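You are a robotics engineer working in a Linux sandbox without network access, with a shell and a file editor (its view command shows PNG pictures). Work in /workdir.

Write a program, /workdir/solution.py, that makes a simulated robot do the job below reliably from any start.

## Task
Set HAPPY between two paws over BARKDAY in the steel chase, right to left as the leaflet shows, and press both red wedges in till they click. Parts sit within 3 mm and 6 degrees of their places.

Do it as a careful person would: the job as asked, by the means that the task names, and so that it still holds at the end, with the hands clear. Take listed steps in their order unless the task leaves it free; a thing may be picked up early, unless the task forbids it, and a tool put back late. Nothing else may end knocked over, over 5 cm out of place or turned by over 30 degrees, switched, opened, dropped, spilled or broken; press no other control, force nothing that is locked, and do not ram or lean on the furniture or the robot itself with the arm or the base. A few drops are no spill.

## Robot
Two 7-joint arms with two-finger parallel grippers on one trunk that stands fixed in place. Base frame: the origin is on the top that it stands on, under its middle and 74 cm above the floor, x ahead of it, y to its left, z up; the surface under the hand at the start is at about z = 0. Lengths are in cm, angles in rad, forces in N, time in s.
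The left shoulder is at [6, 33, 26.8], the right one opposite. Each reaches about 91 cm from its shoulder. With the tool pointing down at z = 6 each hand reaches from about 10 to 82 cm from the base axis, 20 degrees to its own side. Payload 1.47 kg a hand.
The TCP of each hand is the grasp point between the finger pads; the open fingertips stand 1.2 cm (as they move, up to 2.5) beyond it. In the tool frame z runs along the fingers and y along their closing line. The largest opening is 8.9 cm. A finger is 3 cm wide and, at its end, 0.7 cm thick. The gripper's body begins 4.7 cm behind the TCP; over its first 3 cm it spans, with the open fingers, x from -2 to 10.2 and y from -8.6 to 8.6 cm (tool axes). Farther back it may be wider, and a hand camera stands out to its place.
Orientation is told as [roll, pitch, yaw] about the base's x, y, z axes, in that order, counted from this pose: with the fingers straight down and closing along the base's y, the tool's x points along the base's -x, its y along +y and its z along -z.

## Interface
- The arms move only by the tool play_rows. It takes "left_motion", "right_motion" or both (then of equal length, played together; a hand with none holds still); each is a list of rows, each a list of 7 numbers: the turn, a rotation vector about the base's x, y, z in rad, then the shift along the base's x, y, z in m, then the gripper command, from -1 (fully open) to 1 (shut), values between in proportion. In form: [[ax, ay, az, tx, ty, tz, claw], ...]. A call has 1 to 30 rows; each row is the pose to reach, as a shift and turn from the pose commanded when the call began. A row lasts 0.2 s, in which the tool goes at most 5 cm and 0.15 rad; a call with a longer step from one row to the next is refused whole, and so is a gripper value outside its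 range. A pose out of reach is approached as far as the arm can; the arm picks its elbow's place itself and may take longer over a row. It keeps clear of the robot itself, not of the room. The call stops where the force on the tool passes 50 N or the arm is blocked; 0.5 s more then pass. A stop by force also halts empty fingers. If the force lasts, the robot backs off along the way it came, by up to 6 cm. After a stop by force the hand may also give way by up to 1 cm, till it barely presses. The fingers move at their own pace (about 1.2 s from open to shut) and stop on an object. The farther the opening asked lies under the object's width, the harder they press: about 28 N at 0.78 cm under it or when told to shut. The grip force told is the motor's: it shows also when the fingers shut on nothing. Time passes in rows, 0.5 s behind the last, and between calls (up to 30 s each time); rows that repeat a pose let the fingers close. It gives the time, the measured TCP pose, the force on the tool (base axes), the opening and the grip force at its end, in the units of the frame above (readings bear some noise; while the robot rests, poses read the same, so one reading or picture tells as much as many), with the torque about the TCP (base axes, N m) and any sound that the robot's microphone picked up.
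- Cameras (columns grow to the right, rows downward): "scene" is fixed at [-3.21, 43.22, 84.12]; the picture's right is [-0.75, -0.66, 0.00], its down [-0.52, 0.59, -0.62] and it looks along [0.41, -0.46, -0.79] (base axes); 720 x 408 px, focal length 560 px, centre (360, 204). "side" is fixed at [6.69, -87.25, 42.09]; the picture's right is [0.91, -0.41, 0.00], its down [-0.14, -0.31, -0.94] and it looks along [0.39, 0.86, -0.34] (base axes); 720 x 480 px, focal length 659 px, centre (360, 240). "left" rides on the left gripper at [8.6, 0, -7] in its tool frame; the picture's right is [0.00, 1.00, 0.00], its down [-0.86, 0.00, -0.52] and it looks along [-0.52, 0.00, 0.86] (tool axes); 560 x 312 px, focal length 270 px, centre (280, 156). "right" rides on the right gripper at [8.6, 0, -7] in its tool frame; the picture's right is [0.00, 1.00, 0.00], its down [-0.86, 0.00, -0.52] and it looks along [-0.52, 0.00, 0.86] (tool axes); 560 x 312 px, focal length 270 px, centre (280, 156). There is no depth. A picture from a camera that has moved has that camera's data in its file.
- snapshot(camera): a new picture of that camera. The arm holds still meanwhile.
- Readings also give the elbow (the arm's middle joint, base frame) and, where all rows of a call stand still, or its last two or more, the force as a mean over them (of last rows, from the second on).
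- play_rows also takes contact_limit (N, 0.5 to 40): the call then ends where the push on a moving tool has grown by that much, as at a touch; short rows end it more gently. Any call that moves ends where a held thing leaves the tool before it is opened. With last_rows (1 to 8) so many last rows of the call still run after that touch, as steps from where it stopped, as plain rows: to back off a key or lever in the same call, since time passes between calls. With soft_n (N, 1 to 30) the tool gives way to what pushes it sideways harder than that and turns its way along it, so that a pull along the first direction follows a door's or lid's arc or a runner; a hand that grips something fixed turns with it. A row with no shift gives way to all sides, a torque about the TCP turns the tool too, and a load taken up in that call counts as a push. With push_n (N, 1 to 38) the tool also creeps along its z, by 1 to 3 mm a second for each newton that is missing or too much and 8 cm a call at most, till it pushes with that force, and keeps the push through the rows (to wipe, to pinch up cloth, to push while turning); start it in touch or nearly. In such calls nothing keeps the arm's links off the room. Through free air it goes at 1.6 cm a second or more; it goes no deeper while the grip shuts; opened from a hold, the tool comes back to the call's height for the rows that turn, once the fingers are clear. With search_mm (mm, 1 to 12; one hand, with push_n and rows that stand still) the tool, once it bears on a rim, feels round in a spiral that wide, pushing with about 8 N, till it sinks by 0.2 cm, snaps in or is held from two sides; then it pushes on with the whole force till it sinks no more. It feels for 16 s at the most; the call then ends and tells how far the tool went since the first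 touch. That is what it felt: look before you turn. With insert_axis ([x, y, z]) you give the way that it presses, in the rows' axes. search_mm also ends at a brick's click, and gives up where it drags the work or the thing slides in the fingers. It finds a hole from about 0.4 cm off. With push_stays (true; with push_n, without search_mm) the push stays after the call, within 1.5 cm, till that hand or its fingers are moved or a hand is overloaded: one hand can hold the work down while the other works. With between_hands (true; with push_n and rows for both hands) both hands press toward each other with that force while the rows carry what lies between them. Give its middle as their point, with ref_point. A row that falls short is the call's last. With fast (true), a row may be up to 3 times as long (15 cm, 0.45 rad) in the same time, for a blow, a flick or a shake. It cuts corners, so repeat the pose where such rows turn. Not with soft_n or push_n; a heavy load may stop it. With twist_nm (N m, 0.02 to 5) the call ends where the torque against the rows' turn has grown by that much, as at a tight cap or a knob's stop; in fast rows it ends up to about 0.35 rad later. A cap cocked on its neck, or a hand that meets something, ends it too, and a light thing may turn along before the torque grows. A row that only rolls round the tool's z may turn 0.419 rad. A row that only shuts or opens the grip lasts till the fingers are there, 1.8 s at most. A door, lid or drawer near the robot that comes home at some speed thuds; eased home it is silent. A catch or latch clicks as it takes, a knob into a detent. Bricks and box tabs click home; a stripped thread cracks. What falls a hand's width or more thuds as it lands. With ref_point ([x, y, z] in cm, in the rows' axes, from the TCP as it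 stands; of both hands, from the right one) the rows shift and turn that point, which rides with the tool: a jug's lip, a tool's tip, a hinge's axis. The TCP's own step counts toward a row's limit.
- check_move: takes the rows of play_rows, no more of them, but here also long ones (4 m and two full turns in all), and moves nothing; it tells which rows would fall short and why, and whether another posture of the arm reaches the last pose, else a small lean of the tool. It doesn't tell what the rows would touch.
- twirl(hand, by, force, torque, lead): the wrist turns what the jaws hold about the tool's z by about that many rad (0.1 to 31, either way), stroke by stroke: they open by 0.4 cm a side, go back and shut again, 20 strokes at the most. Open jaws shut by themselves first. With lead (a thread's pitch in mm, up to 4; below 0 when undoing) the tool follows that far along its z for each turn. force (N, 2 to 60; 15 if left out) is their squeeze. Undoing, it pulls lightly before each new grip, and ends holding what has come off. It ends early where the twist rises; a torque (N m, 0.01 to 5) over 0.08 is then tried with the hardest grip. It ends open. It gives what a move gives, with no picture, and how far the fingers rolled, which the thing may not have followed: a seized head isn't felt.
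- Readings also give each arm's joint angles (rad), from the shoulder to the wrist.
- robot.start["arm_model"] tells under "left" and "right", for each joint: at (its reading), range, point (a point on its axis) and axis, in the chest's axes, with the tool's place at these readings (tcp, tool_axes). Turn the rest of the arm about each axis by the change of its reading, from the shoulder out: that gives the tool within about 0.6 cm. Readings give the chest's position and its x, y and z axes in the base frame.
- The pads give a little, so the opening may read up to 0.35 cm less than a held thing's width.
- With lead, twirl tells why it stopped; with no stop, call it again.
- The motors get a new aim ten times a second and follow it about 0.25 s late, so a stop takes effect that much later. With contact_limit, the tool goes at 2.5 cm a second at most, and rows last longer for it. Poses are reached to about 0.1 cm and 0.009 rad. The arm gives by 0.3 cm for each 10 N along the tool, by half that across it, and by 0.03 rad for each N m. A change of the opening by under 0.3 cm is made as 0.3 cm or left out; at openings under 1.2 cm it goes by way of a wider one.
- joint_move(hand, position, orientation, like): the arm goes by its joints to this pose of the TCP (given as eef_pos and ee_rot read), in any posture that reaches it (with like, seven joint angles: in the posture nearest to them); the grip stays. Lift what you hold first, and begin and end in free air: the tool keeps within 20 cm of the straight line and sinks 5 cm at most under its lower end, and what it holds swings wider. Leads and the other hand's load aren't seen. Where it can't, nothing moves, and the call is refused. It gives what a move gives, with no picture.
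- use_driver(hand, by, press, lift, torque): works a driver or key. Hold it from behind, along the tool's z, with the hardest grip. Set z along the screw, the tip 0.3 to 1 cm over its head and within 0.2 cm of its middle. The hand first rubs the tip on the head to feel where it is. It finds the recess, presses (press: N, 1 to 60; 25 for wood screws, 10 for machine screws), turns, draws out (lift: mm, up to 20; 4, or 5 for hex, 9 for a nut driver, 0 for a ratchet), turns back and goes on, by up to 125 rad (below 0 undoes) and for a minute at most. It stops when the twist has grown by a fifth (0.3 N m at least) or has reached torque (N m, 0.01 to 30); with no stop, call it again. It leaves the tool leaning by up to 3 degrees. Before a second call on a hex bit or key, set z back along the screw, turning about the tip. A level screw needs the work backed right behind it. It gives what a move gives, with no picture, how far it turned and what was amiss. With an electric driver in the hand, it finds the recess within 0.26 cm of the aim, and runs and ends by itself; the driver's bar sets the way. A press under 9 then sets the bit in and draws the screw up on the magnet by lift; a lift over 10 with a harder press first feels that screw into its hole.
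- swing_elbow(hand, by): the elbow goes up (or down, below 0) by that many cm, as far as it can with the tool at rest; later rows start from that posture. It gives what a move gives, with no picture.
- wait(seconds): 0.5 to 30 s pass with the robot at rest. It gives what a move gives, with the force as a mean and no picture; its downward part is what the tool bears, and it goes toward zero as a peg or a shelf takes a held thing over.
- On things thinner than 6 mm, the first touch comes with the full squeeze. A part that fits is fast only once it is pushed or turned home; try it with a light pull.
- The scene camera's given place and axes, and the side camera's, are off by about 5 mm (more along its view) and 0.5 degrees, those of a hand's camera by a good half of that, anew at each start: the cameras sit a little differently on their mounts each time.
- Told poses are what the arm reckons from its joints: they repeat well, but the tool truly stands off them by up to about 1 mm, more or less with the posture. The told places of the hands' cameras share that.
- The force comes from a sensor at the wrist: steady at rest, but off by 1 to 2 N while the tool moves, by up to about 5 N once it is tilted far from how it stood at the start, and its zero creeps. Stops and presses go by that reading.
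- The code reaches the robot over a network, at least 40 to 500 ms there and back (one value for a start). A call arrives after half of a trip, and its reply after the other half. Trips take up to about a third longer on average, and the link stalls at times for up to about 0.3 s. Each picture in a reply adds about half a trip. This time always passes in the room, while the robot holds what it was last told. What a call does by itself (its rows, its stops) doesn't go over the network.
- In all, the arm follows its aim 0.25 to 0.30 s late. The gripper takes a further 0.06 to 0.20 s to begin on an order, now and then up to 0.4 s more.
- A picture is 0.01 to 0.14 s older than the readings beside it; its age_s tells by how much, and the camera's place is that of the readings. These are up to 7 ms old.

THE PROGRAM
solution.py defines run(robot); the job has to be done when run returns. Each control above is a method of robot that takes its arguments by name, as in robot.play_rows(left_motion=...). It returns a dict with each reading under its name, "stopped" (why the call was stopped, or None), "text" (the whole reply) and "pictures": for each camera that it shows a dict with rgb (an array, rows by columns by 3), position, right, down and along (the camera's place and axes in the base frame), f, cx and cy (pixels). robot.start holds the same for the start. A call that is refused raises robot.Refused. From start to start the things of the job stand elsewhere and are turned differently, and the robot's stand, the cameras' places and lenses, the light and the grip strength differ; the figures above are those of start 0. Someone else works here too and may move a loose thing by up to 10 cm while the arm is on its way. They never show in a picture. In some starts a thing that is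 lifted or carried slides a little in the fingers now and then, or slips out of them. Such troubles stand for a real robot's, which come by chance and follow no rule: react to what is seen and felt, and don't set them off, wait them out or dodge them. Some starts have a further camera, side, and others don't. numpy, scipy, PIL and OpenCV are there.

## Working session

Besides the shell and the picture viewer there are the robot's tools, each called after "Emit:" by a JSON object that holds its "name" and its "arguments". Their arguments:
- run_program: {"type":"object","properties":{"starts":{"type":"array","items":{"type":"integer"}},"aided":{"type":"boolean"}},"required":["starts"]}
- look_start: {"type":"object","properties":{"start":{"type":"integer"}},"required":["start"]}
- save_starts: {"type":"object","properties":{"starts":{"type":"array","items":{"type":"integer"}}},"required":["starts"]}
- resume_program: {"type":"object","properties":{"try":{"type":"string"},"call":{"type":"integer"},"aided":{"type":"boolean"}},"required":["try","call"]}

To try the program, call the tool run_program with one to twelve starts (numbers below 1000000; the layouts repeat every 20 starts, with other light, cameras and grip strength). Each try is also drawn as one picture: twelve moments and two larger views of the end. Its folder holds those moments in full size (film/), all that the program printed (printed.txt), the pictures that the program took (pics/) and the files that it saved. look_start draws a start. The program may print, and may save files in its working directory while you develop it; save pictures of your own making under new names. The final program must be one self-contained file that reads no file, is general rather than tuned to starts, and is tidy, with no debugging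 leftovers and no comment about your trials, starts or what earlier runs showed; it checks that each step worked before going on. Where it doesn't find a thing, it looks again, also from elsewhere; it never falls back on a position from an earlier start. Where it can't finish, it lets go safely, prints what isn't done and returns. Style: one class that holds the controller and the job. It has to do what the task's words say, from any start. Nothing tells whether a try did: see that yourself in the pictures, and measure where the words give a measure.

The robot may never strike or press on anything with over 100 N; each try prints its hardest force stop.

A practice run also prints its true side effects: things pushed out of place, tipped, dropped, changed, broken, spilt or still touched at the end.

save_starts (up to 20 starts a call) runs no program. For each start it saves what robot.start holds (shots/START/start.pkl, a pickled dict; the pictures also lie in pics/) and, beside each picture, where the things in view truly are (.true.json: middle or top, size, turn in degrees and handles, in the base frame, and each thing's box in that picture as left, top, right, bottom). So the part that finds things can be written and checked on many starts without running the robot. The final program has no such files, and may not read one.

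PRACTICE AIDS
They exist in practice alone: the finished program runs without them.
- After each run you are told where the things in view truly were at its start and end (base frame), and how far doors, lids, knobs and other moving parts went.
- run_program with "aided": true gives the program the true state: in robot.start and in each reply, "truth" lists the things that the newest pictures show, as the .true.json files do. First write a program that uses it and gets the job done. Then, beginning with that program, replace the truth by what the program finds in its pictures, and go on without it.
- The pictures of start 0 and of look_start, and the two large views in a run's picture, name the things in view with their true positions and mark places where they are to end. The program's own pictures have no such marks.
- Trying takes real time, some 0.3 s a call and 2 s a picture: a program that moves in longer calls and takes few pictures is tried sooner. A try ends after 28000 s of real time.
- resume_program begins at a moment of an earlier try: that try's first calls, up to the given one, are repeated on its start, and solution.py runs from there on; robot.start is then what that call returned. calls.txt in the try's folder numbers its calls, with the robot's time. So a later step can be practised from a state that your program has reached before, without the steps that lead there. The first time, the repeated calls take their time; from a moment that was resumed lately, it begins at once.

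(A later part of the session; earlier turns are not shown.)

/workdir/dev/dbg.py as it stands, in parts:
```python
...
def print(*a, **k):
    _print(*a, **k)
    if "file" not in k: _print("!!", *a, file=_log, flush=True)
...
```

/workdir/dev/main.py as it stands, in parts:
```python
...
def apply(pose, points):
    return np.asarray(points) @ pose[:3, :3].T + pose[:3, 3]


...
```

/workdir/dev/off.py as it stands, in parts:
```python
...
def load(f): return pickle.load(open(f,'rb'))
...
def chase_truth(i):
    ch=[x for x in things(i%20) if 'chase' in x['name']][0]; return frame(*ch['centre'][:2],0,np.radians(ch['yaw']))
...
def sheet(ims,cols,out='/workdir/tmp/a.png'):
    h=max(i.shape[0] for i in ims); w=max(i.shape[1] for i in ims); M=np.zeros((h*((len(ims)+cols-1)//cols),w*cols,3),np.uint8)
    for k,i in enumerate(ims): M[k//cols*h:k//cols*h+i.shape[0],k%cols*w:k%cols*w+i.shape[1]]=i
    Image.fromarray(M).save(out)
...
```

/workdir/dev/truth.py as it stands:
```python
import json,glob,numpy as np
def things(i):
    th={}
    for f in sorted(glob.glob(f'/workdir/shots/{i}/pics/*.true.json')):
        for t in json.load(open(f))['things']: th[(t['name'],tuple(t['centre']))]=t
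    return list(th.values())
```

```bash
cd /workdir; md5sum solution.py; ls runs/026_start83 runs/026_start83/film; ls runs/026_start83/pics | tail -4; for d in runs/026_*; do echo "$d: $(cat $d/printed.txt | tr '\n' '|' | cut -c1-260)"; done; tail -3 runs/026_start83/calls.txt; cat "$(ls runs/026_start83/pics/*.json | tail -1)"
```

```text
10fcc4b2262eabc0b594734e68b6d8da  solution.py
runs/026_start83:
calls.txt
film
film.png
pics
printed.txt
solution.py

runs/026_start83/film:
00_0s.png
01_49s.png
02_99s.png
03_152s.png
04_216s.png
05_344s.png
06_477s.png
07_736s.png
08_863s.png
09_1012s.png
10_1249s.png
11_1442s.png
787_right.json
787_right.png
808_right.json
808_right.png
runs/026_start80: 
runs/026_start81: 
runs/026_start83: Setback: stopped in row 7 (left hand): the held thing left the tool; the commanded pose is now the measured one|Setback: stopped in row 9 (left hand): the held thing left the tool; the commanded pose is now the measured one|
runs/026_start84: 
runs/026_start86: 
runs/026_start87: 
runs/026_start88: 
runs/026_start92: 
runs/026_start93: 
runs/026_start95: 
runs/026_start98: 
runs/026_start99: 
750 1437.2 s play_rows
751 1440.0 s play_rows
752 1441.4 s joint_move
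{"position": [26.68, -3.51, 26.12], "right": [-0.0035, 1.0, 0.0001], "down": [0.9728, 0.0034, 0.2317], "along": [0.2317, 0.0009, -0.9728], "f": 270.1, "cx": 280.0, "cy": 156.0, "age_s": 0.027}
```

```bash
cd /workdir; cat > tmp/ends.py <<'E'
import sys,glob,json,numpy as np,cv2
from PIL import Image
from off import *
ims=[]
for d in sorted(glob.glob(f'runs/{sys.argv[1]}_start*'),key=lambda d:int(d.split('start')[1])):
    i=int(d.split('start')[1]); f=sorted(glob.glob(d+'/pics/*.json'),key=lambda f:int(f.split('/')[-1].split('_')[0]))[-1]
    c=json.load(open(f)); rgb=np.array(Image.open(f[:-5]+'.png').convert('RGB'))
    ch=chase_truth(i); s=19
    xs,ys=np.meshgrid((np.arange(22*s)+.5)/s-11,6.5-(np.arange(13*s)+.5)/s)
    P=apply(ch,np.dstack([xs,ys,0*xs+2.95]))-c['position']
    z=P@c['along']; u=c['f']*(P@c['right'])/z+c['cx']-.5; v=c['f']*(P@c['down'])/z+c['cy']-.5
    im=cv2.remap(rgb,u.astype(np.float32),v.astype(np.float32),cv2.INTER_CUBIC)
    im=np.clip(im*(200/np.percentile(im,99)),0,255).astype(np.uint8)
    cv2.putText(im,str(i),(4,16),0,0.55,(255,255,0),1); ims.append(im)
sheet(ims,3)
E
export PYTHONPATH=dev:tmp:$PYTHONPATH; python tmp/ends.py 026
cat > tmp/meas.py <<'E'
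import numpy as np
W=[[2.3,2.1,2.2,1.9,1.9,2.1,2.3],[2.0,2.2,2.0,2.2,2.1,2.2,2.1]]
P=[(8.15-sum(w[:k])-w[k]/2,y) for w,y in zip(W,(2.4,-2.4)) for k in range(7)]+[(-7.4,2.4)]
import sys
for line in open(sys.argv[1]):
    n,*v=line.split(); v=np.array(v,float); c,yaw,p=v[:2],np.radians(v[2]),v[3:].reshape(-1,2)
    R=np.array([[np.cos(yaw),-np.sin(yaw)],[np.sin(yaw),np.cos(yaw)]]); e=np.linalg.norm((p-c)@R-P,axis=1)
    print(n,'worst %.1f mm, mean %.1f mm'%(10*e.max(),10*e.mean()))
E
cat > tmp/e26.txt <<'E'
92 20.4 -16.0 -85 23.4 -22.7 23.2 -20.6 23.0 -18.4 22.8 -16.4 22.6 -14.5 22.4 -12.5 22.2 -10.3 18.6 -23.3 18.4 -21.3 18.2 -19.1 18.0 -17.0 17.9 -14.9 17.7 -12.8 17.5 -10.6 22.1 -8.3
83 26.9 -3.5 -90 29.4 -10.5 29.3 -8.3 29.4 -6.2 29.3 -4.1 29.3 -2.2 29.3 -0.2 29.3 2.0 24.5 -10.6 24.5 -8.5 24.6 -6.4 24.6 -4.3 24.6 -2.2 24.6 0.0 24.6 2.1 29.4 4.0
84 22.6 -14.7 93 19.9 -7.8 20.0 -10.0 20.1 -12.2 20.2 -14.2 20.3 -16.1 20.4 -18.1 20.5 -20.3 24.7 -7.4 24.8 -9.5 24.9 -11.6 25.0 -13.7 25.1 -15.9 25.2 -18.0 25.3 -20.1 20.6 -22.3
86 28.3 -9.4 158 20.9 -9.0 22.9 -9.8 24.9 -10.7 26.8 -11.4 28.6 -12.1 30.5 -12.9 32.5 -13.7 22.5 -4.5 24.5 -5.3 26.4 -6.1 28.4 -6.9 30.4 -7.7 32.4 -8.5 34.4 -9.3 34.4 -14.4
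87 25.5 -0.6 149 18.2 1.0 20.1 -0.2 22.0 -1.3 23.7 -2.3 25.4 -3.3 27.1 -4.3 29.0 -5.5 20.5 5.1 22.4 4.1 24.2 3.0 26.0 1.9 27.8 0.8 29.7 -0.3 31.5 -1.4 30.7 -6.5
93 27.8 -20.3 -81 31.3 -26.8 31.0 -24.7 30.7 -22.5 30.3 -20.5 30.0 -18.6 29.7 -16.7 29.4 -14.5 26.6 -27.8 26.3 -25.7 25.9 -23.6 25.6 -21.5 25.3 -19.4 25.0 -17.3 24.6 -15.2 29.0 -12.5
99 35.6 -5.5 174 28.4 -7.2 30.6 -7.3 32.7 -7.6 34.8 -7.8 36.7 -8.0 38.6 -8.2 40.8 -8.5 28.7 -2.3 30.8 -2.6 32.9 -2.8 35.0 -3.0 37.1 -3.3 39.3 -3.5 41.4 -3.7 42.8 -8.7
80 37.1 -5.5 79 36.1 1.8 35.6 -0.3 35.2 -2.4 34.8 -4.4 34.5 -6.3 34.2 -8.3 33.7 -10.4 40.8 1.1 40.4 -0.9 40.0 -3.0 39.6 -5.1 39.2 -7.2 38.8 -9.3 38.4 -11.4 33.4 -12.4
81 34.9 2.2 -18 42.3 2.3 40.3 3.0 38.2 3.7 36.3 4.3 34.4 4.8 32.5 5.4 30.4 6.1 41.1 -2.3 39.0 -1.6 37.0 -1.0 35.0 -0.3 33.0 0.3 31.0 0.9 28.9 1.6 28.5 6.7
88 31.2 -3.7 -68 36.1 -9.3 35.3 -7.3 34.4 -5.3 33.7 -3.4 33.0 -1.6 32.2 0.2 31.4 2.2 31.8 -11.3 30.9 -9.3 30.2 -7.4 29.4 -5.4 28.5 -3.5 27.7 -1.5 26.9 0.5 30.6 4.1
95 34.8 -9.7 -156 29.4 -14.8 31.4 -13.9 33.4 -13.0 35.2 -12.1 37.0 -11.4 38.8 -10.6 40.8 -9.6 27.3 -10.5 29.2 -9.6 31.1 -8.8 33.1 -7.9 35.0 -7.0 36.9 -6.1 38.9 -5.2 42.6 -8.8
98 30.6 -7.7 138 23.8 -4.7 25.4 -6.2 27.0 -7.6 28.5 -9.0 29.9 -10.3 31.4 -11.7 33.1 -13.1 26.9 -1.1 28.5 -2.5 30.1 -3.9 31.6 -5.3 33.2 -6.8 34.8 -8.2 36.3 -9.7 34.5 -14.5
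E
python tmp/meas.py tmp/e26.txt
```

```text
92 worst 1.3 mm, mean 0.7 mm
83 worst 1.4 mm, mean 0.7 mm
84 worst 0.9 mm, mean 0.5 mm
86 worst 1.4 mm, mean 0.5 mm
87 worst 1.1 mm, mean 0.5 mm
93 worst 1.2 mm, mean 0.7 mm
99 worst 1.0 mm, mean 0.5 mm
80 worst 1.2 mm, mean 0.6 mm
81 worst 1.5 mm, mean 0.8 mm
88 worst 1.6 mm, mean 0.9 mm
95 worst 1.0 mm, mean 0.6 mm
98 worst 1.1 mm, mean 0.7 mm
```

View /workdir/tmp/a.png

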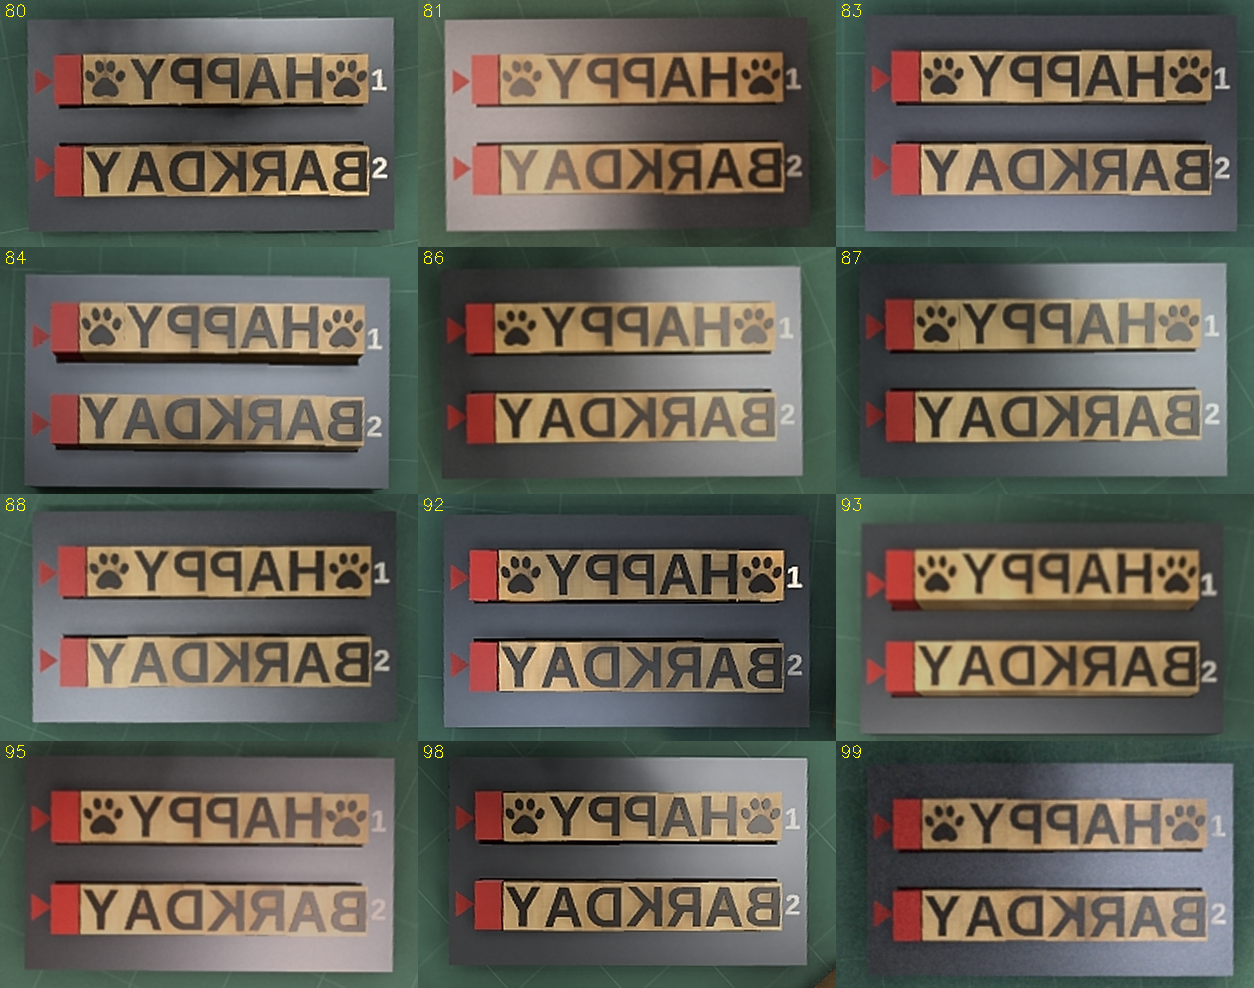

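View /workdir/runs/026_start83/film.png

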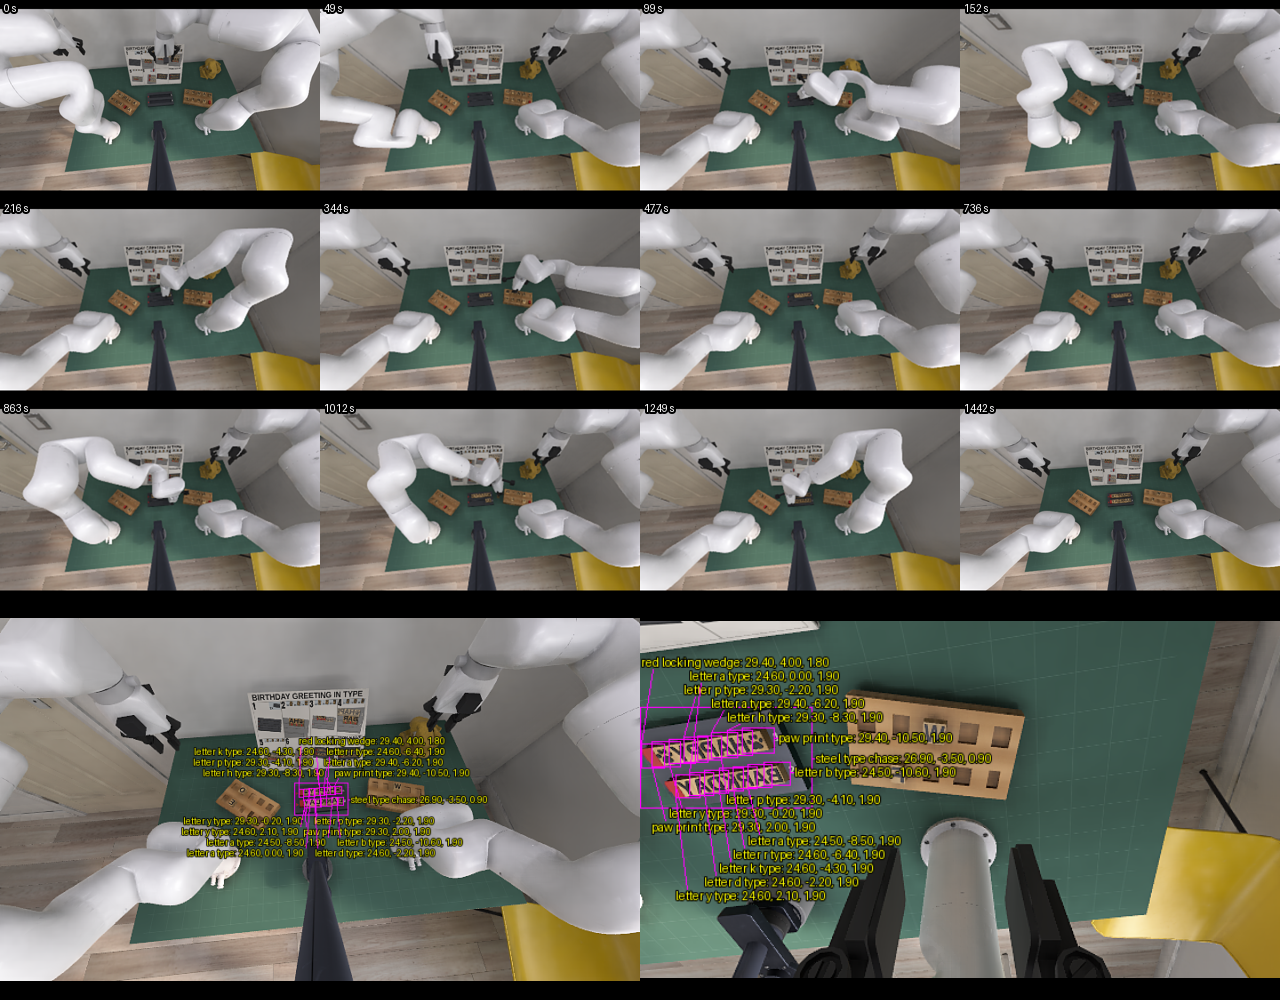

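Emit:
{"name": "run_program", "arguments": {"starts": [102,105,109,110,111,114,116,117]}}

```text
start 102: the program ran to its end; ended at 696 s after 422 calls; force stops 0; side effects: none; picture: runs/027_start102/film.png
truly, at the start (base frame, cm): steel type chase middle [34.0, -14.4, 0.9], turned 173.0 degrees; paw print type middle [38.8, 3.9, 3.6], turned -68.0 degrees; letter h type middle [41.2, -55.2, 3.6], turned -101.0 degrees; letter a type middle [40.3, 0.0, 3.6], turned -68.0 degrees; letter p type middle [31.6, 5.5, 3.6], turned -68.0 degrees; letter p type middle [43.5, -42.8, 3.6], turned -101.0 degrees; letter y type middle [34.0, 15.5, 3.6], turned -68.0 degrees; paw print type middle [38.4, -37.6, 3.6], turned -101.0 degrees; letter b type middle [37.2, 7.8, 3.6], turned -68.0 degrees; letter a type middle [34.8, -2.3, 3.6], turned -68.0 degrees; letter r type middle [36.9, -45.8, 3.6], turned -101.0 degrees; letter k type middle [28.5, 13.3, 3.6], turned -68.0 degrees; letter d type middle [44.3, -38.7, 3.6], turned -101.0 degrees; letter a type middle [42.0, -51.1, 3.6], turned -101.0 degrees; letter y type middle [36.1, -50.0, 3.6], turned -101.0 degrees; red locking wedge middle [33.2, 1.6, 3.5], turned -68.0 degrees
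truly, at the end (base frame, cm): steel type chase middle [33.9, -14.4, 0.9], turned 173.0 degrees; paw print type middle [26.7, -15.9, 1.9], turned 173.0 degrees; letter h type middle [28.9, -16.2, 1.9], turned 173.0 degrees; letter a type middle [31.0, -16.4, 1.9], turned 173.0 degrees; letter p type middle [33.0, -16.7, 1.9], turned 173.0 degrees; letter p type middle [34.9, -16.9, 1.9], turned 173.0 degrees; letter y type middle [36.9, -17.2, 1.9], turned 173.0 degrees; paw print type middle [39.1, -17.4, 1.9], turned 173.0 degrees; letter b type middle [27.1, -11.1, 1.9], turned 173.0 degrees; letter a type middle [29.2, -11.4, 1.9], turned 173.0 degrees; letter r type middle [31.3, -11.7, 1.9], turned 173.0 degrees; letter k type middle [33.4, -11.9, 1.9], turned 173.0 degrees; letter d type middle [35.5, -12.1, 1.9], turned 173.0 degrees; letter a type middle [37.6, -12.4, 1.9], turned 173.0 degrees; letter y type middle [39.8, -12.7, 1.9], turned 173.0 degrees; red locking wedge middle [41.1, -17.6, 1.8], turned 173.0 degrees

start 105: the program ran to its end; ended at 814 s after 455 calls; force stops 0; side effects: none; picture: runs/027_start105/film.png
truly, at the start (base frame, cm): steel type chase middle [31.9, -13.9, 0.9], turned 53.0 degrees; paw print type middle [31.6, 9.7, 3.6], turned -91.0 degrees; letter h type middle [38.1, -49.8, 3.6], turned -92.0 degrees; letter a type middle [31.5, 5.5, 3.6], turned -91.0 degrees; letter p type middle [25.7, 14.0, 3.6], turned -91.0 degrees; letter p type middle [38.5, -37.2, 3.6], turned -92.0 degrees; letter y type middle [31.8, 22.3, 3.6], turned -91.0 degrees; paw print type middle [32.6, -32.9, 3.6], turned -92.0 degrees; letter b type middle [31.7, 13.9, 3.6], turned -91.0 degrees; letter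 a type middle [25.5, 5.6, 3.6], turned -91.0 degrees; letter r type middle [32.4, -41.3, 3.6], turned -92.0 degrees; letter k type middle [25.8, 22.4, 3.6], turned -91.0 degrees; letter d type middle [38.6, -33.0, 3.6], turned -92.0 degrees; letter a type middle [38.3, -45.6, 3.6], turned -92.0 degrees; letter y type middle [32.3, -45.5, 3.6], turned -92.0 degrees; red locking wedge middle [25.6, 9.8, 3.5], turned -91.0 degrees
truly, at the end (base frame, cm): steel type chase middle [31.9, -13.9, 0.9], turned 53.0 degrees; paw print type middle [34.2, -6.8, 1.9], turned 53.0 degrees; letter h type middle [32.9, -8.6, 1.9], turned 53.0 degrees; letter a type middle [31.6, -10.3, 1.9], turned 53.0 degrees; letter p type middle [30.3, -11.9, 1.9], turned 53.0 degrees; letter p type middle [29.2, -13.4, 1.9], turned 53.0 degrees; letter y type middle [28.0, -15.0, 1.9], turned 53.0 degrees; paw print type middle [26.7, -16.8, 1.9], turned 53.0 degrees; letter b type middle [38.1, -9.6, 1.9], turned 53.0 degrees; letter a type middle [36.9, -11.3, 1.9], turned 53.0 degrees; letter r type middle [35.6, -13.0, 1.9], turned 53.0 degrees; letter k type middle [34.3, -14.6, 1.9], turned 53.0 degrees; letter d type middle [33.0, -16.3, 1.9], turned 53.0 degrees; letter a type middle [31.7, -18.0, 1.9], turned 53.0 degrees; letter y type middle [30.4, -19.7, 1.9], turned 53.0 degrees; red locking wedge middle [25.4, -18.4, 1.8], turned 53.0 degrees

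start 109: the program ran to its end; ended at 755 s after 443 calls; force stops 0; side effects: none; picture: runs/027_start109/film.png
truly, at the start (base frame, cm): steel type chase middle [37.8, 0.7, 0.9], turned -91.0 degrees; paw print type middle [33.9, 23.9, 3.6], turned -92.0 degrees; letter h type middle [37.1, -37.1, 3.6], turned -114.0 degrees; letter a type middle [33.7, 19.7, 3.6], turned -92.0 degrees; letter p type middle [28.0, 28.4, 3.6], turned -92.0 degrees; letter p type middle [42.2, -25.6, 3.6], turned -114.0 degrees; letter y type middle [34.3, 36.5, 3.6], turned -92.0 degrees; paw print type middle [38.4, -19.4, 3.6], turned -114.0 degrees; letter b type middle [34.0, 28.1, 3.6], turned -92.0 degrees; letter a type middle [27.7, 20.0, 3.6], turned -92.0 degrees; letter r type middle [35.0, -27.0, 3.6], turned -114.0 degrees; letter k type middle [28.3, 36.8, 3.6], turned -92.0 degrees; letter d type middle [43.9, -21.8, 3.6], turned -114.0 degrees; letter a type middle [38.8, -33.3, 3.6], turned -114.0 degrees; letter y type middle [33.3, -30.9, 3.6], turned -114.0 degrees; red locking wedge middle [27.9, 24.2, 3.5], turned -92.0 degrees
truly, at the end (base frame, cm): steel type chase middle [37.8, 0.7, 0.9], turned -91.0 degrees; paw print type middle [40.1, -6.3, 1.9], turned -91.0 degrees; letter h type middle [40.1, -4.1, 1.9], turned -91.0 degrees; letter a type middle [40.1, -2.0, 1.9], turned -91.0 degrees; letter p type middle [40.2, 0.1, 1.9], turned -91.0 degrees; letter p type middle [40.2, 2.0, 1.9], turned -91.0 degrees; letter y type middle [40.2, 4.0, 1.9], turned -91.0 degrees; paw print type middle [40.2, 6.2, 1.9], turned -91.0 degrees; letter b type middle [35.3, -6.4, 1.9], turned -91.0 degrees; letter a type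 middle [35.3, -4.3, 1.9], turned -91.0 degrees; letter r type middle [35.3, -2.2, 1.9], turned -91.0 degrees; letter k type middle [35.3, -0.1, 1.9], turned -91.0 degrees; letter d type middle [35.4, 2.0, 1.9], turned -91.0 degrees; letter a type middle [35.4, 4.2, 1.9], turned -91.0 degrees; letter y type middle [35.4, 6.3, 1.9], turned -91.0 degrees; red locking wedge middle [40.2, 8.2, 1.8], turned -90.0 degrees

start 110: the program ran to its end; ended at 768 s after 448 calls; force stops 0; side effects: none; picture: runs/027_start110/film.png
truly, at the start (base frame, cm): steel type chase middle [32.3, -4.6, 0.9], turned 144.0 degrees; paw print type middle [37.1, 17.2, 3.6], turned -79.0 degrees; letter h type middle [41.0, -36.2, 3.6], turned -80.0 degrees; letter a type middle [37.9, 13.1, 3.6], turned -79.0 degrees; letter p type middle [30.5, 20.2, 3.6], turned -79.0 degrees; letter p type middle [38.8, -23.8, 3.6], turned -80.0 degrees; letter y type middle [34.8, 29.6, 3.6], turned -79.0 degrees; paw print type middle [32.1, -20.7, 3.6], turned -80.0 degrees; letter b type middle [36.4, 21.3, 3.6], turned -79.0 degrees; letter a type middle [32.0, 11.9, 3.6], turned -79.0 degrees; letter r type middle [33.6, -29.0, 3.6], turned -80.0 degrees; letter k type middle [28.9, 28.4, 3.6], turned -79.0 degrees; letter d type middle [38.0, -19.6, 3.6], turned -80.0 degrees; letter a type middle [40.3, -32.0, 3.6], turned -80.0 degrees; letter y type middle [34.4, -33.1, 3.6], turned -80.0 degrees; red locking wedge middle [31.3, 16.1, 3.5], turned -79.0 degrees
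truly, at the end (base frame, cm): steel type chase middle [32.3, -4.6, 0.9], turned 145.0 degrees; paw print type middle [25.2, -2.5, 1.9], turned 145.0 degrees; letter h type middle [27.0, -3.7, 1.9], turned 145.0 degrees; letter a type middle [28.8, -5.0, 1.9], turned 145.0 degrees; letter p type middle [30.4, -6.2, 1.9], turned 145.0 degrees; letter p type middle [32.0, -7.2, 1.9], turned 145.0 degrees; letter y type middle [33.6, -8.4, 1.9], turned 144.0 degrees; paw print type middle [35.4, -9.7, 1.9], turned 144.0 degrees; letter b type middle [27.9, 1.5, 1.9], turned 145.0 degrees; letter a type middle [29.6, 0.3, 1.9], turned 145.0 degrees; letter r type middle [31.3, -0.9, 1.9], turned 145.0 degrees; letter k type middle [33.0, -2.1, 1.9], turned 145.0 degrees; letter d type middle [34.8, -3.3, 1.9], turned 145.0 degrees; letter a type middle [36.5, -4.6, 1.9], turned 145.0 degrees; letter y type middle [38.3, -5.8, 1.9], turned 145.0 degrees; red locking wedge middle [37.0, -10.8, 1.8], turned 144.0 degrees

start 111: the program ran to its end; ended at 724 s after 418 calls; force stops 0; side effects: none; picture: runs/027_start111/film.png
truly, at the start (base frame, cm): steel type chase middle [33.0, -12.8, 0.9], turned 149.0 degrees; paw print type middle [34.2, 10.1, 3.6], turned -74.0 degrees; letter h type middle [38.0, -46.1, 3.6], turned -78.0 degrees; letter a type middle [35.3, 6.0, 3.6], turned -74.0 degrees; letter p type middle [27.3, 12.5, 3.6], turned -74.0 degrees; letter p type middle [35.3, -33.8, 3.6], turned -78.0 degrees; letter y type middle [30.8, 22.2, 3.6], turned -74.0 degrees; paw print type middle [28.5, -31.0, 3.6], turned -78.0 degrees; letter b type middle [33.1, 14.1, 3.6], turned -74.0 degrees; letter a type middle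 [29.6, 4.4, 3.6], turned -74.0 degrees; letter r type middle [30.3, -39.2, 3.6], turned -78.0 degrees; letter k type middle [25.0, 20.6, 3.6], turned -74.0 degrees; letter d type middle [34.4, -29.7, 3.6], turned -78.0 degrees; letter a type middle [37.1, -42.0, 3.6], turned -78.0 degrees; letter y type middle [31.2, -43.3, 3.6], turned -78.0 degrees; red locking wedge middle [28.4, 8.4, 3.5], turned -74.0 degrees
truly, at the end (base frame, cm): steel type chase middle [33.0, -12.8, 0.9], turned 149.0 degrees; paw print type middle [25.7, -11.2, 1.9], turned 149.0 degrees; letter h type middle [27.6, -12.4, 1.9], turned 149.0 degrees; letter a type middle [29.5, -13.4, 1.9], turned 149.0 degrees; letter p type middle [31.2, -14.5, 1.9], turned 149.0 degrees; letter p type middle [32.8, -15.5, 1.9], turned 149.0 degrees; letter y type middle [34.6, -16.5, 1.9], turned 149.0 degrees; paw print type middle [36.4, -17.7, 1.9], turned 149.0 degrees; letter b type middle [28.1, -7.1, 1.9], turned 149.0 degrees; letter a type middle [29.9, -8.1, 1.9], turned 149.0 degrees; letter r type middle [31.7, -9.2, 1.9], turned 149.0 degrees; letter k type middle [33.5, -10.3, 1.9], turned 149.0 degrees; letter d type middle [35.3, -11.4, 1.9], turned 149.0 degrees; letter a type middle [37.1, -12.5, 1.9], turned 149.0 degrees; letter y type middle [39.0, -13.6, 1.9], turned 149.0 degrees; red locking wedge middle [38.1, -18.7, 1.8], turned 149.0 degrees

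start 114: the program ran to its end; ended at 788 s after 429 calls; force stops 0; side effects: none; picture: runs/027_start114/film.png
truly, at the start (base frame, cm): steel type chase middle [30.7, 1.6, 0.9], turned 39.0 degrees; paw print type middle [33.6, 24.1, 3.6], turned -94.0 degrees; letter h type middle [37.4, -31.5, 3.6], turned -69.0 degrees; letter a type middle [33.3, 19.9, 3.6], turned -94.0 degrees; letter p type middle [27.9, 28.7, 3.6], turned -94.0 degrees; letter p type middle [32.8, -19.7, 3.6], turned -69.0 degrees; letter y type middle [34.5, 36.6, 3.6], turned -94.0 degrees; paw print type middle [25.6, -18.0, 3.6], turned -69.0 degrees; letter b type middle [33.9, 28.3, 3.6], turned -94.0 degrees; letter a type middle [27.3, 20.3, 3.6], turned -94.0 degrees; letter r type middle [28.7, -25.8, 3.6], turned -69.0 degrees; letter k type middle [28.5, 37.1, 3.6], turned -94.0 degrees; letter d type middle [31.2, -15.8, 3.6], turned -69.0 degrees; letter a type middle [35.8, -27.6, 3.6], turned -69.0 degrees; letter y type middle [30.2, -29.7, 3.6], turned -69.0 degrees; red locking wedge middle [27.6, 24.5, 3.5], turned -94.0 degrees
truly, at the end (base frame, cm): steel type chase middle [30.7, 1.6, 0.9], turned 39.0 degrees; paw print type middle [34.6, 7.9, 1.9], turned 39.0 degrees; letter h type middle [32.9, 6.5, 1.9], turned 39.0 degrees; letter a type middle [31.3, 5.2, 1.9], turned 39.0 degrees; letter p type middle [29.7, 3.9, 1.9], turned 39.0 degrees; letter p type middle [28.2, 2.7, 1.9], turned 39.0 degrees; letter y type middle [26.7, 1.4, 1.9], turned 40.0 degrees; paw print type middle [25.0, 0.0, 1.9], turned 39.0 degrees; letter b type middle [37.8, 4.3, 1.9], turned 39.0 degrees; letter a type middle [36.2, 3.0, 1.9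], turned 39.0 degrees; letter r type middle [34.5, 1.6, 1.9], turned 39.0 degrees; letter k type middle [32.9, 0.3, 1.9], turned 39.0 degrees; letter d type middle [31.3, -1.1, 1.9], turned 39.0 degrees; letter a type middle [29.6, -2.4, 1.9], turned 39.0 degrees; letter y type middle [27.9, -3.8, 1.9], turned 39.0 degrees; red locking wedge middle [23.4, -1.3, 1.8], turned 40.0 degrees

start 116: the program ran to its end; ended at 736 s after 425 calls; force stops 0; side effects: none; picture: runs/027_start116/film.png
truly, at the start (base frame, cm): steel type chase middle [33.2, -0.3, 0.9], turned 24.0 degrees; paw print type middle [36.1, 26.2, 3.6], turned -85.0 degrees; letter h type middle [38.7, -33.1, 3.6], turned -71.0 degrees; letter a type middle [36.5, 22.0, 3.6], turned -85.0 degrees; letter p type middle [29.8, 29.8, 3.6], turned -85.0 degrees; letter p type middle [34.6, -21.2, 3.6], turned -71.0 degrees; letter y type middle [35.1, 38.7, 3.6], turned -85.0 degrees; paw print type middle [27.5, -19.2, 3.6], turned -71.0 degrees; letter b type middle [35.8, 30.4, 3.6], turned -85.0 degrees; letter a type middle [30.5, 21.5, 3.6], turned -85.0 degrees; letter r type middle [30.3, -27.1, 3.6], turned -71.0 degrees; letter k type middle [29.1, 38.2, 3.6], turned -85.0 degrees; letter d type middle [33.2, -17.2, 3.6], turned -71.0 degrees; letter a type middle [37.3, -29.2, 3.6], turned -71.0 degrees; letter y type middle [31.6, -31.1, 3.6], turned -71.0 degrees; red locking wedge middle [30.2, 25.7, 3.5], turned -85.0 degrees
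truly, at the end (base frame, cm): steel type chase middle [33.2, -0.3, 0.9], turned 24.0 degrees; paw print type middle [38.6, 4.8, 1.9], turned 24.0 degrees; letter h type middle [36.6, 3.9, 1.9], turned 24.0 degrees; letter a type middle [34.7, 3.0, 1.9], turned 24.0 degrees; letter p type middle [32.8, 2.1, 1.9], turned 24.0 degrees; letter p type middle [31.1, 1.4, 1.9], turned 24.0 degrees; letter y type middle [29.2, 0.5, 1.9], turned 24.0 degrees; paw print type middle [27.2, -0.4, 1.9], turned 24.0 degrees; letter b type middle [40.8, 0.5, 1.9], turned 24.0 degrees; letter a type middle [38.8, -0.4, 1.9], turned 24.0 degrees; letter r type middle [36.9, -1.3, 1.9], turned 24.0 degrees; letter k type middle [35.0, -2.1, 1.9], turned 24.0 degrees; letter d type middle [33.0, -3.0, 1.9], turned 24.0 degrees; letter a type middle [31.1, -3.9, 1.9], turned 24.0 degrees; letter y type middle [29.1, -4.8, 1.9], turned 24.0 degrees; red locking wedge middle [25.4, -1.2, 1.8], turned 25.0 degrees

start 117: the program ran to its end; ended at 710 s after 407 calls; force stops 0; side effects: none; picture: runs/027_start117/film.png
truly, at the start (base frame, cm): steel type chase middle [31.5, -17.3, 0.9], turned -99.0 degrees; paw print type middle [33.1, 3.6, 3.6], turned -113.0 degrees; letter h type middle [33.4, -54.1, 3.6], turned -103.0 degrees; letter a type middle [31.4, -0.3, 3.6], turned -113.0 degrees; letter p type middle [29.2, 9.8, 3.6], turned -113.0 degrees; letter p type middle [36.2, -41.8, 3.6], turned -103.0 degrees; letter y type middle [38.1, 15.1, 3.6], turned -113.0 degrees; paw print type middle [31.3, -36.4, 3.6], turned -103.0 degrees; letter b type middle [34.7, 7.4, 3.6], turned -113.0 degrees; letter a type middle [25.9, 2.1, 3.6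], turned -113.0 degrees; letter r type middle [29.4, -44.6, 3.6], turned -103.0 degrees; letter k type middle [32.6, 17.5, 3.6], turned -113.0 degrees; letter d type middle [37.1, -37.7, 3.6], turned -103.0 degrees; letter a type middle [34.4, -50.0, 3.6], turned -103.0 degrees; letter y type middle [28.5, -48.7, 3.6], turned -103.0 degrees; red locking wedge middle [27.6, 6.0, 3.5], turned -113.0 degrees
truly, at the end (base frame, cm): steel type chase middle [31.5, -17.3, 0.9], turned -99.0 degrees; paw print type middle [32.8, -24.6, 1.9], turned -99.0 degrees; letter h type middle [33.1, -22.5, 1.9], turned -99.0 degrees; letter a type middle [33.5, -20.3, 1.9], turned -99.0 degrees; letter p type middle [33.8, -18.3, 1.9], turned -99.0 degrees; letter p type middle [34.1, -16.4, 1.9], turned -99.0 degrees; letter y type middle [34.3, -14.5, 1.9], turned -99.0 degrees; paw print type middle [34.7, -12.3, 1.9], turned -99.0 degrees; letter b type middle [28.1, -24.1, 1.9], turned -99.0 degrees; letter a type middle [28.4, -22.0, 1.9], turned -99.0 degrees; letter r type middle [28.7, -19.9, 1.9], turned -99.0 degrees; letter k type middle [29.0, -17.8, 1.9], turned -99.0 degrees; letter d type middle [29.3, -15.7, 1.9], turned -99.0 degrees; letter a type middle [29.7, -13.6, 1.9], turned -99.0 degrees; letter y type middle [30.0, -11.5, 1.9], turned -99.0 degrees; red locking wedge middle [35.0, -10.3, 1.8], turned -99.0 degrees
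```

```bash
cd /workdir; export PYTHONPATH=dev:tmp:$PYTHONPATH; python tmp/ends.py 027
cat > tmp/e27.txt <<'E'
102 33.9 -14.4 173 26.7 -15.9 28.9 -16.2 31.0 -16.4 33.0 -16.7 34.9 -16.9 36.9 -17.2 39.1 -17.4 27.1 -11.1 29.2 -11.4 31.3 -11.7 33.4 -11.9 35.5 -12.1 37.6 -12.4 39.8 -12.7 41.1 -17.6
105 31.9 -13.9 53 34.2 -6.8 32.9 -8.6 31.6 -10.3 30.3 -11.9 29.2 -13.4 28.0 -15.0 26.7 -16.8 38.1 -9.6 36.9 -11.3 35.6 -13.0 34.3 -14.6 33.0 -16.3 31.7 -18.0 30.4 -19.7 25.4 -18.4
109 37.8 0.7 -91 40.1 -6.3 40.1 -4.1 40.1 -2.0 40.2 0.1 40.2 2.0 40.2 4.0 40.2 6.2 35.3 -6.4 35.3 -4.3 35.3 -2.2 35.3 -0.1 35.4 2.0 35.4 4.2 35.4 6.3 40.2 8.2
110 32.3 -4.6 145 25.2 -2.5 27.0 -3.7 28.8 -5.0 30.4 -6.2 32.0 -7.2 33.6 -8.4 35.4 -9.7 27.9 1.5 29.6 0.3 31.3 -0.9 33.0 -2.1 34.8 -3.3 36.5 -4.6 38.3 -5.8 37.0 -10.8
111 33.0 -12.8 149 25.7 -11.2 27.6 -12.4 29.5 -13.4 31.2 -14.5 32.8 -15.5 34.6 -16.5 36.4 -17.7 28.1 -7.1 29.9 -8.1 31.7 -9.2 33.5 -10.3 35.3 -11.4 37.1 -12.5 39.0 -13.6 38.1 -18.7
114 30.7 1.6 39 34.6 7.9 32.9 6.5 31.3 5.2 29.7 3.9 28.2 2.7 26.7 1.4 25.0 0.0 37.8 4.3 36.2 3.0 34.5 1.6 32.9 0.3 31.3 -1.1 29.6 -2.4 27.9 -3.8 23.4 -1.3
116 33.2 -0.3 24 38.6 4.8 36.6 3.9 34.7 3.0 32.8 2.1 31.1 1.4 29.2 0.5 27.2 -0.4 40.8 0.5 38.8 -0.4 36.9 -1.3 35.0 -2.1 33.0 -3.0 31.1 -3.9 29.1 -4.8 25.4 -1.2
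117 31.5 -17.3 -99 32.8 -24.6 33.1 -22.5 33.5 -20.3 33.8 -18.3 34.1 -16.4 34.3 -14.5 34.7 -12.3 28.1 -24.1 28.4 -22.0 28.7 -19.9 29.0 -17.8 29.3 -15.7 29.7 -13.6 30.0 -11.5 35.0 -10.3
E
python tmp/meas.py tmp/e27.txt; cat runs/027_*/printed.txt | wc -c; md5sum solution.py runs/026_start83/solution.py runs/027_start117/solution.py
```

```text
102 worst 1.7 mm, mean 0.5 mm
105 worst 1.3 mm, mean 0.7 mm
109 worst 1.9 mm, mean 0.7 mm
110 worst 1.1 mm, mean 0.6 mm
111 worst 1.0 mm, mean 0.6 mm
114 worst 1.1 mm, mean 0.7 mm
116 worst 1.2 mm, mean 0.6 mm
117 worst 1.4 mm, mean 0.7 mm
0
10fcc4b2262eabc0b594734e68b6d8da  solution.py
10fcc4b2262eabc0b594734e68b6d8da  runs/026_start83/solution.py
10fcc4b2262eabc0b594734e68b6d8da  runs/027_start117/solution.py
```

View /workdir/tmp/a.png

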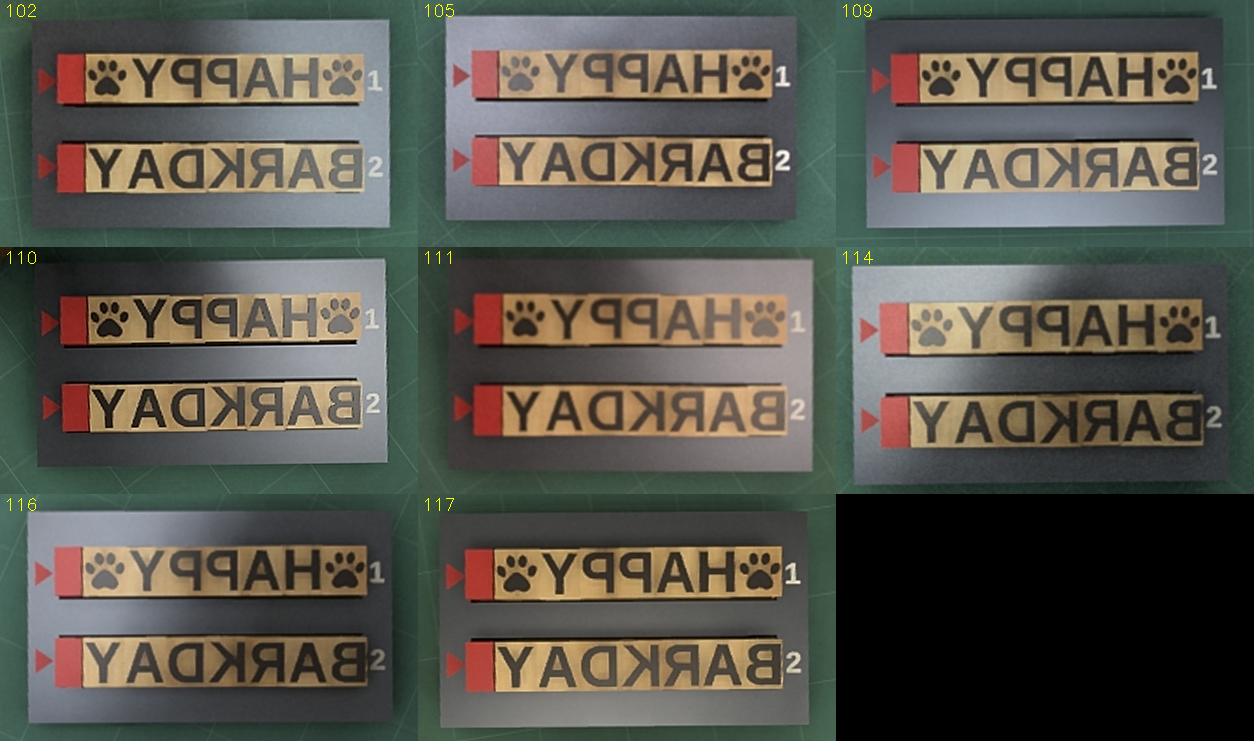

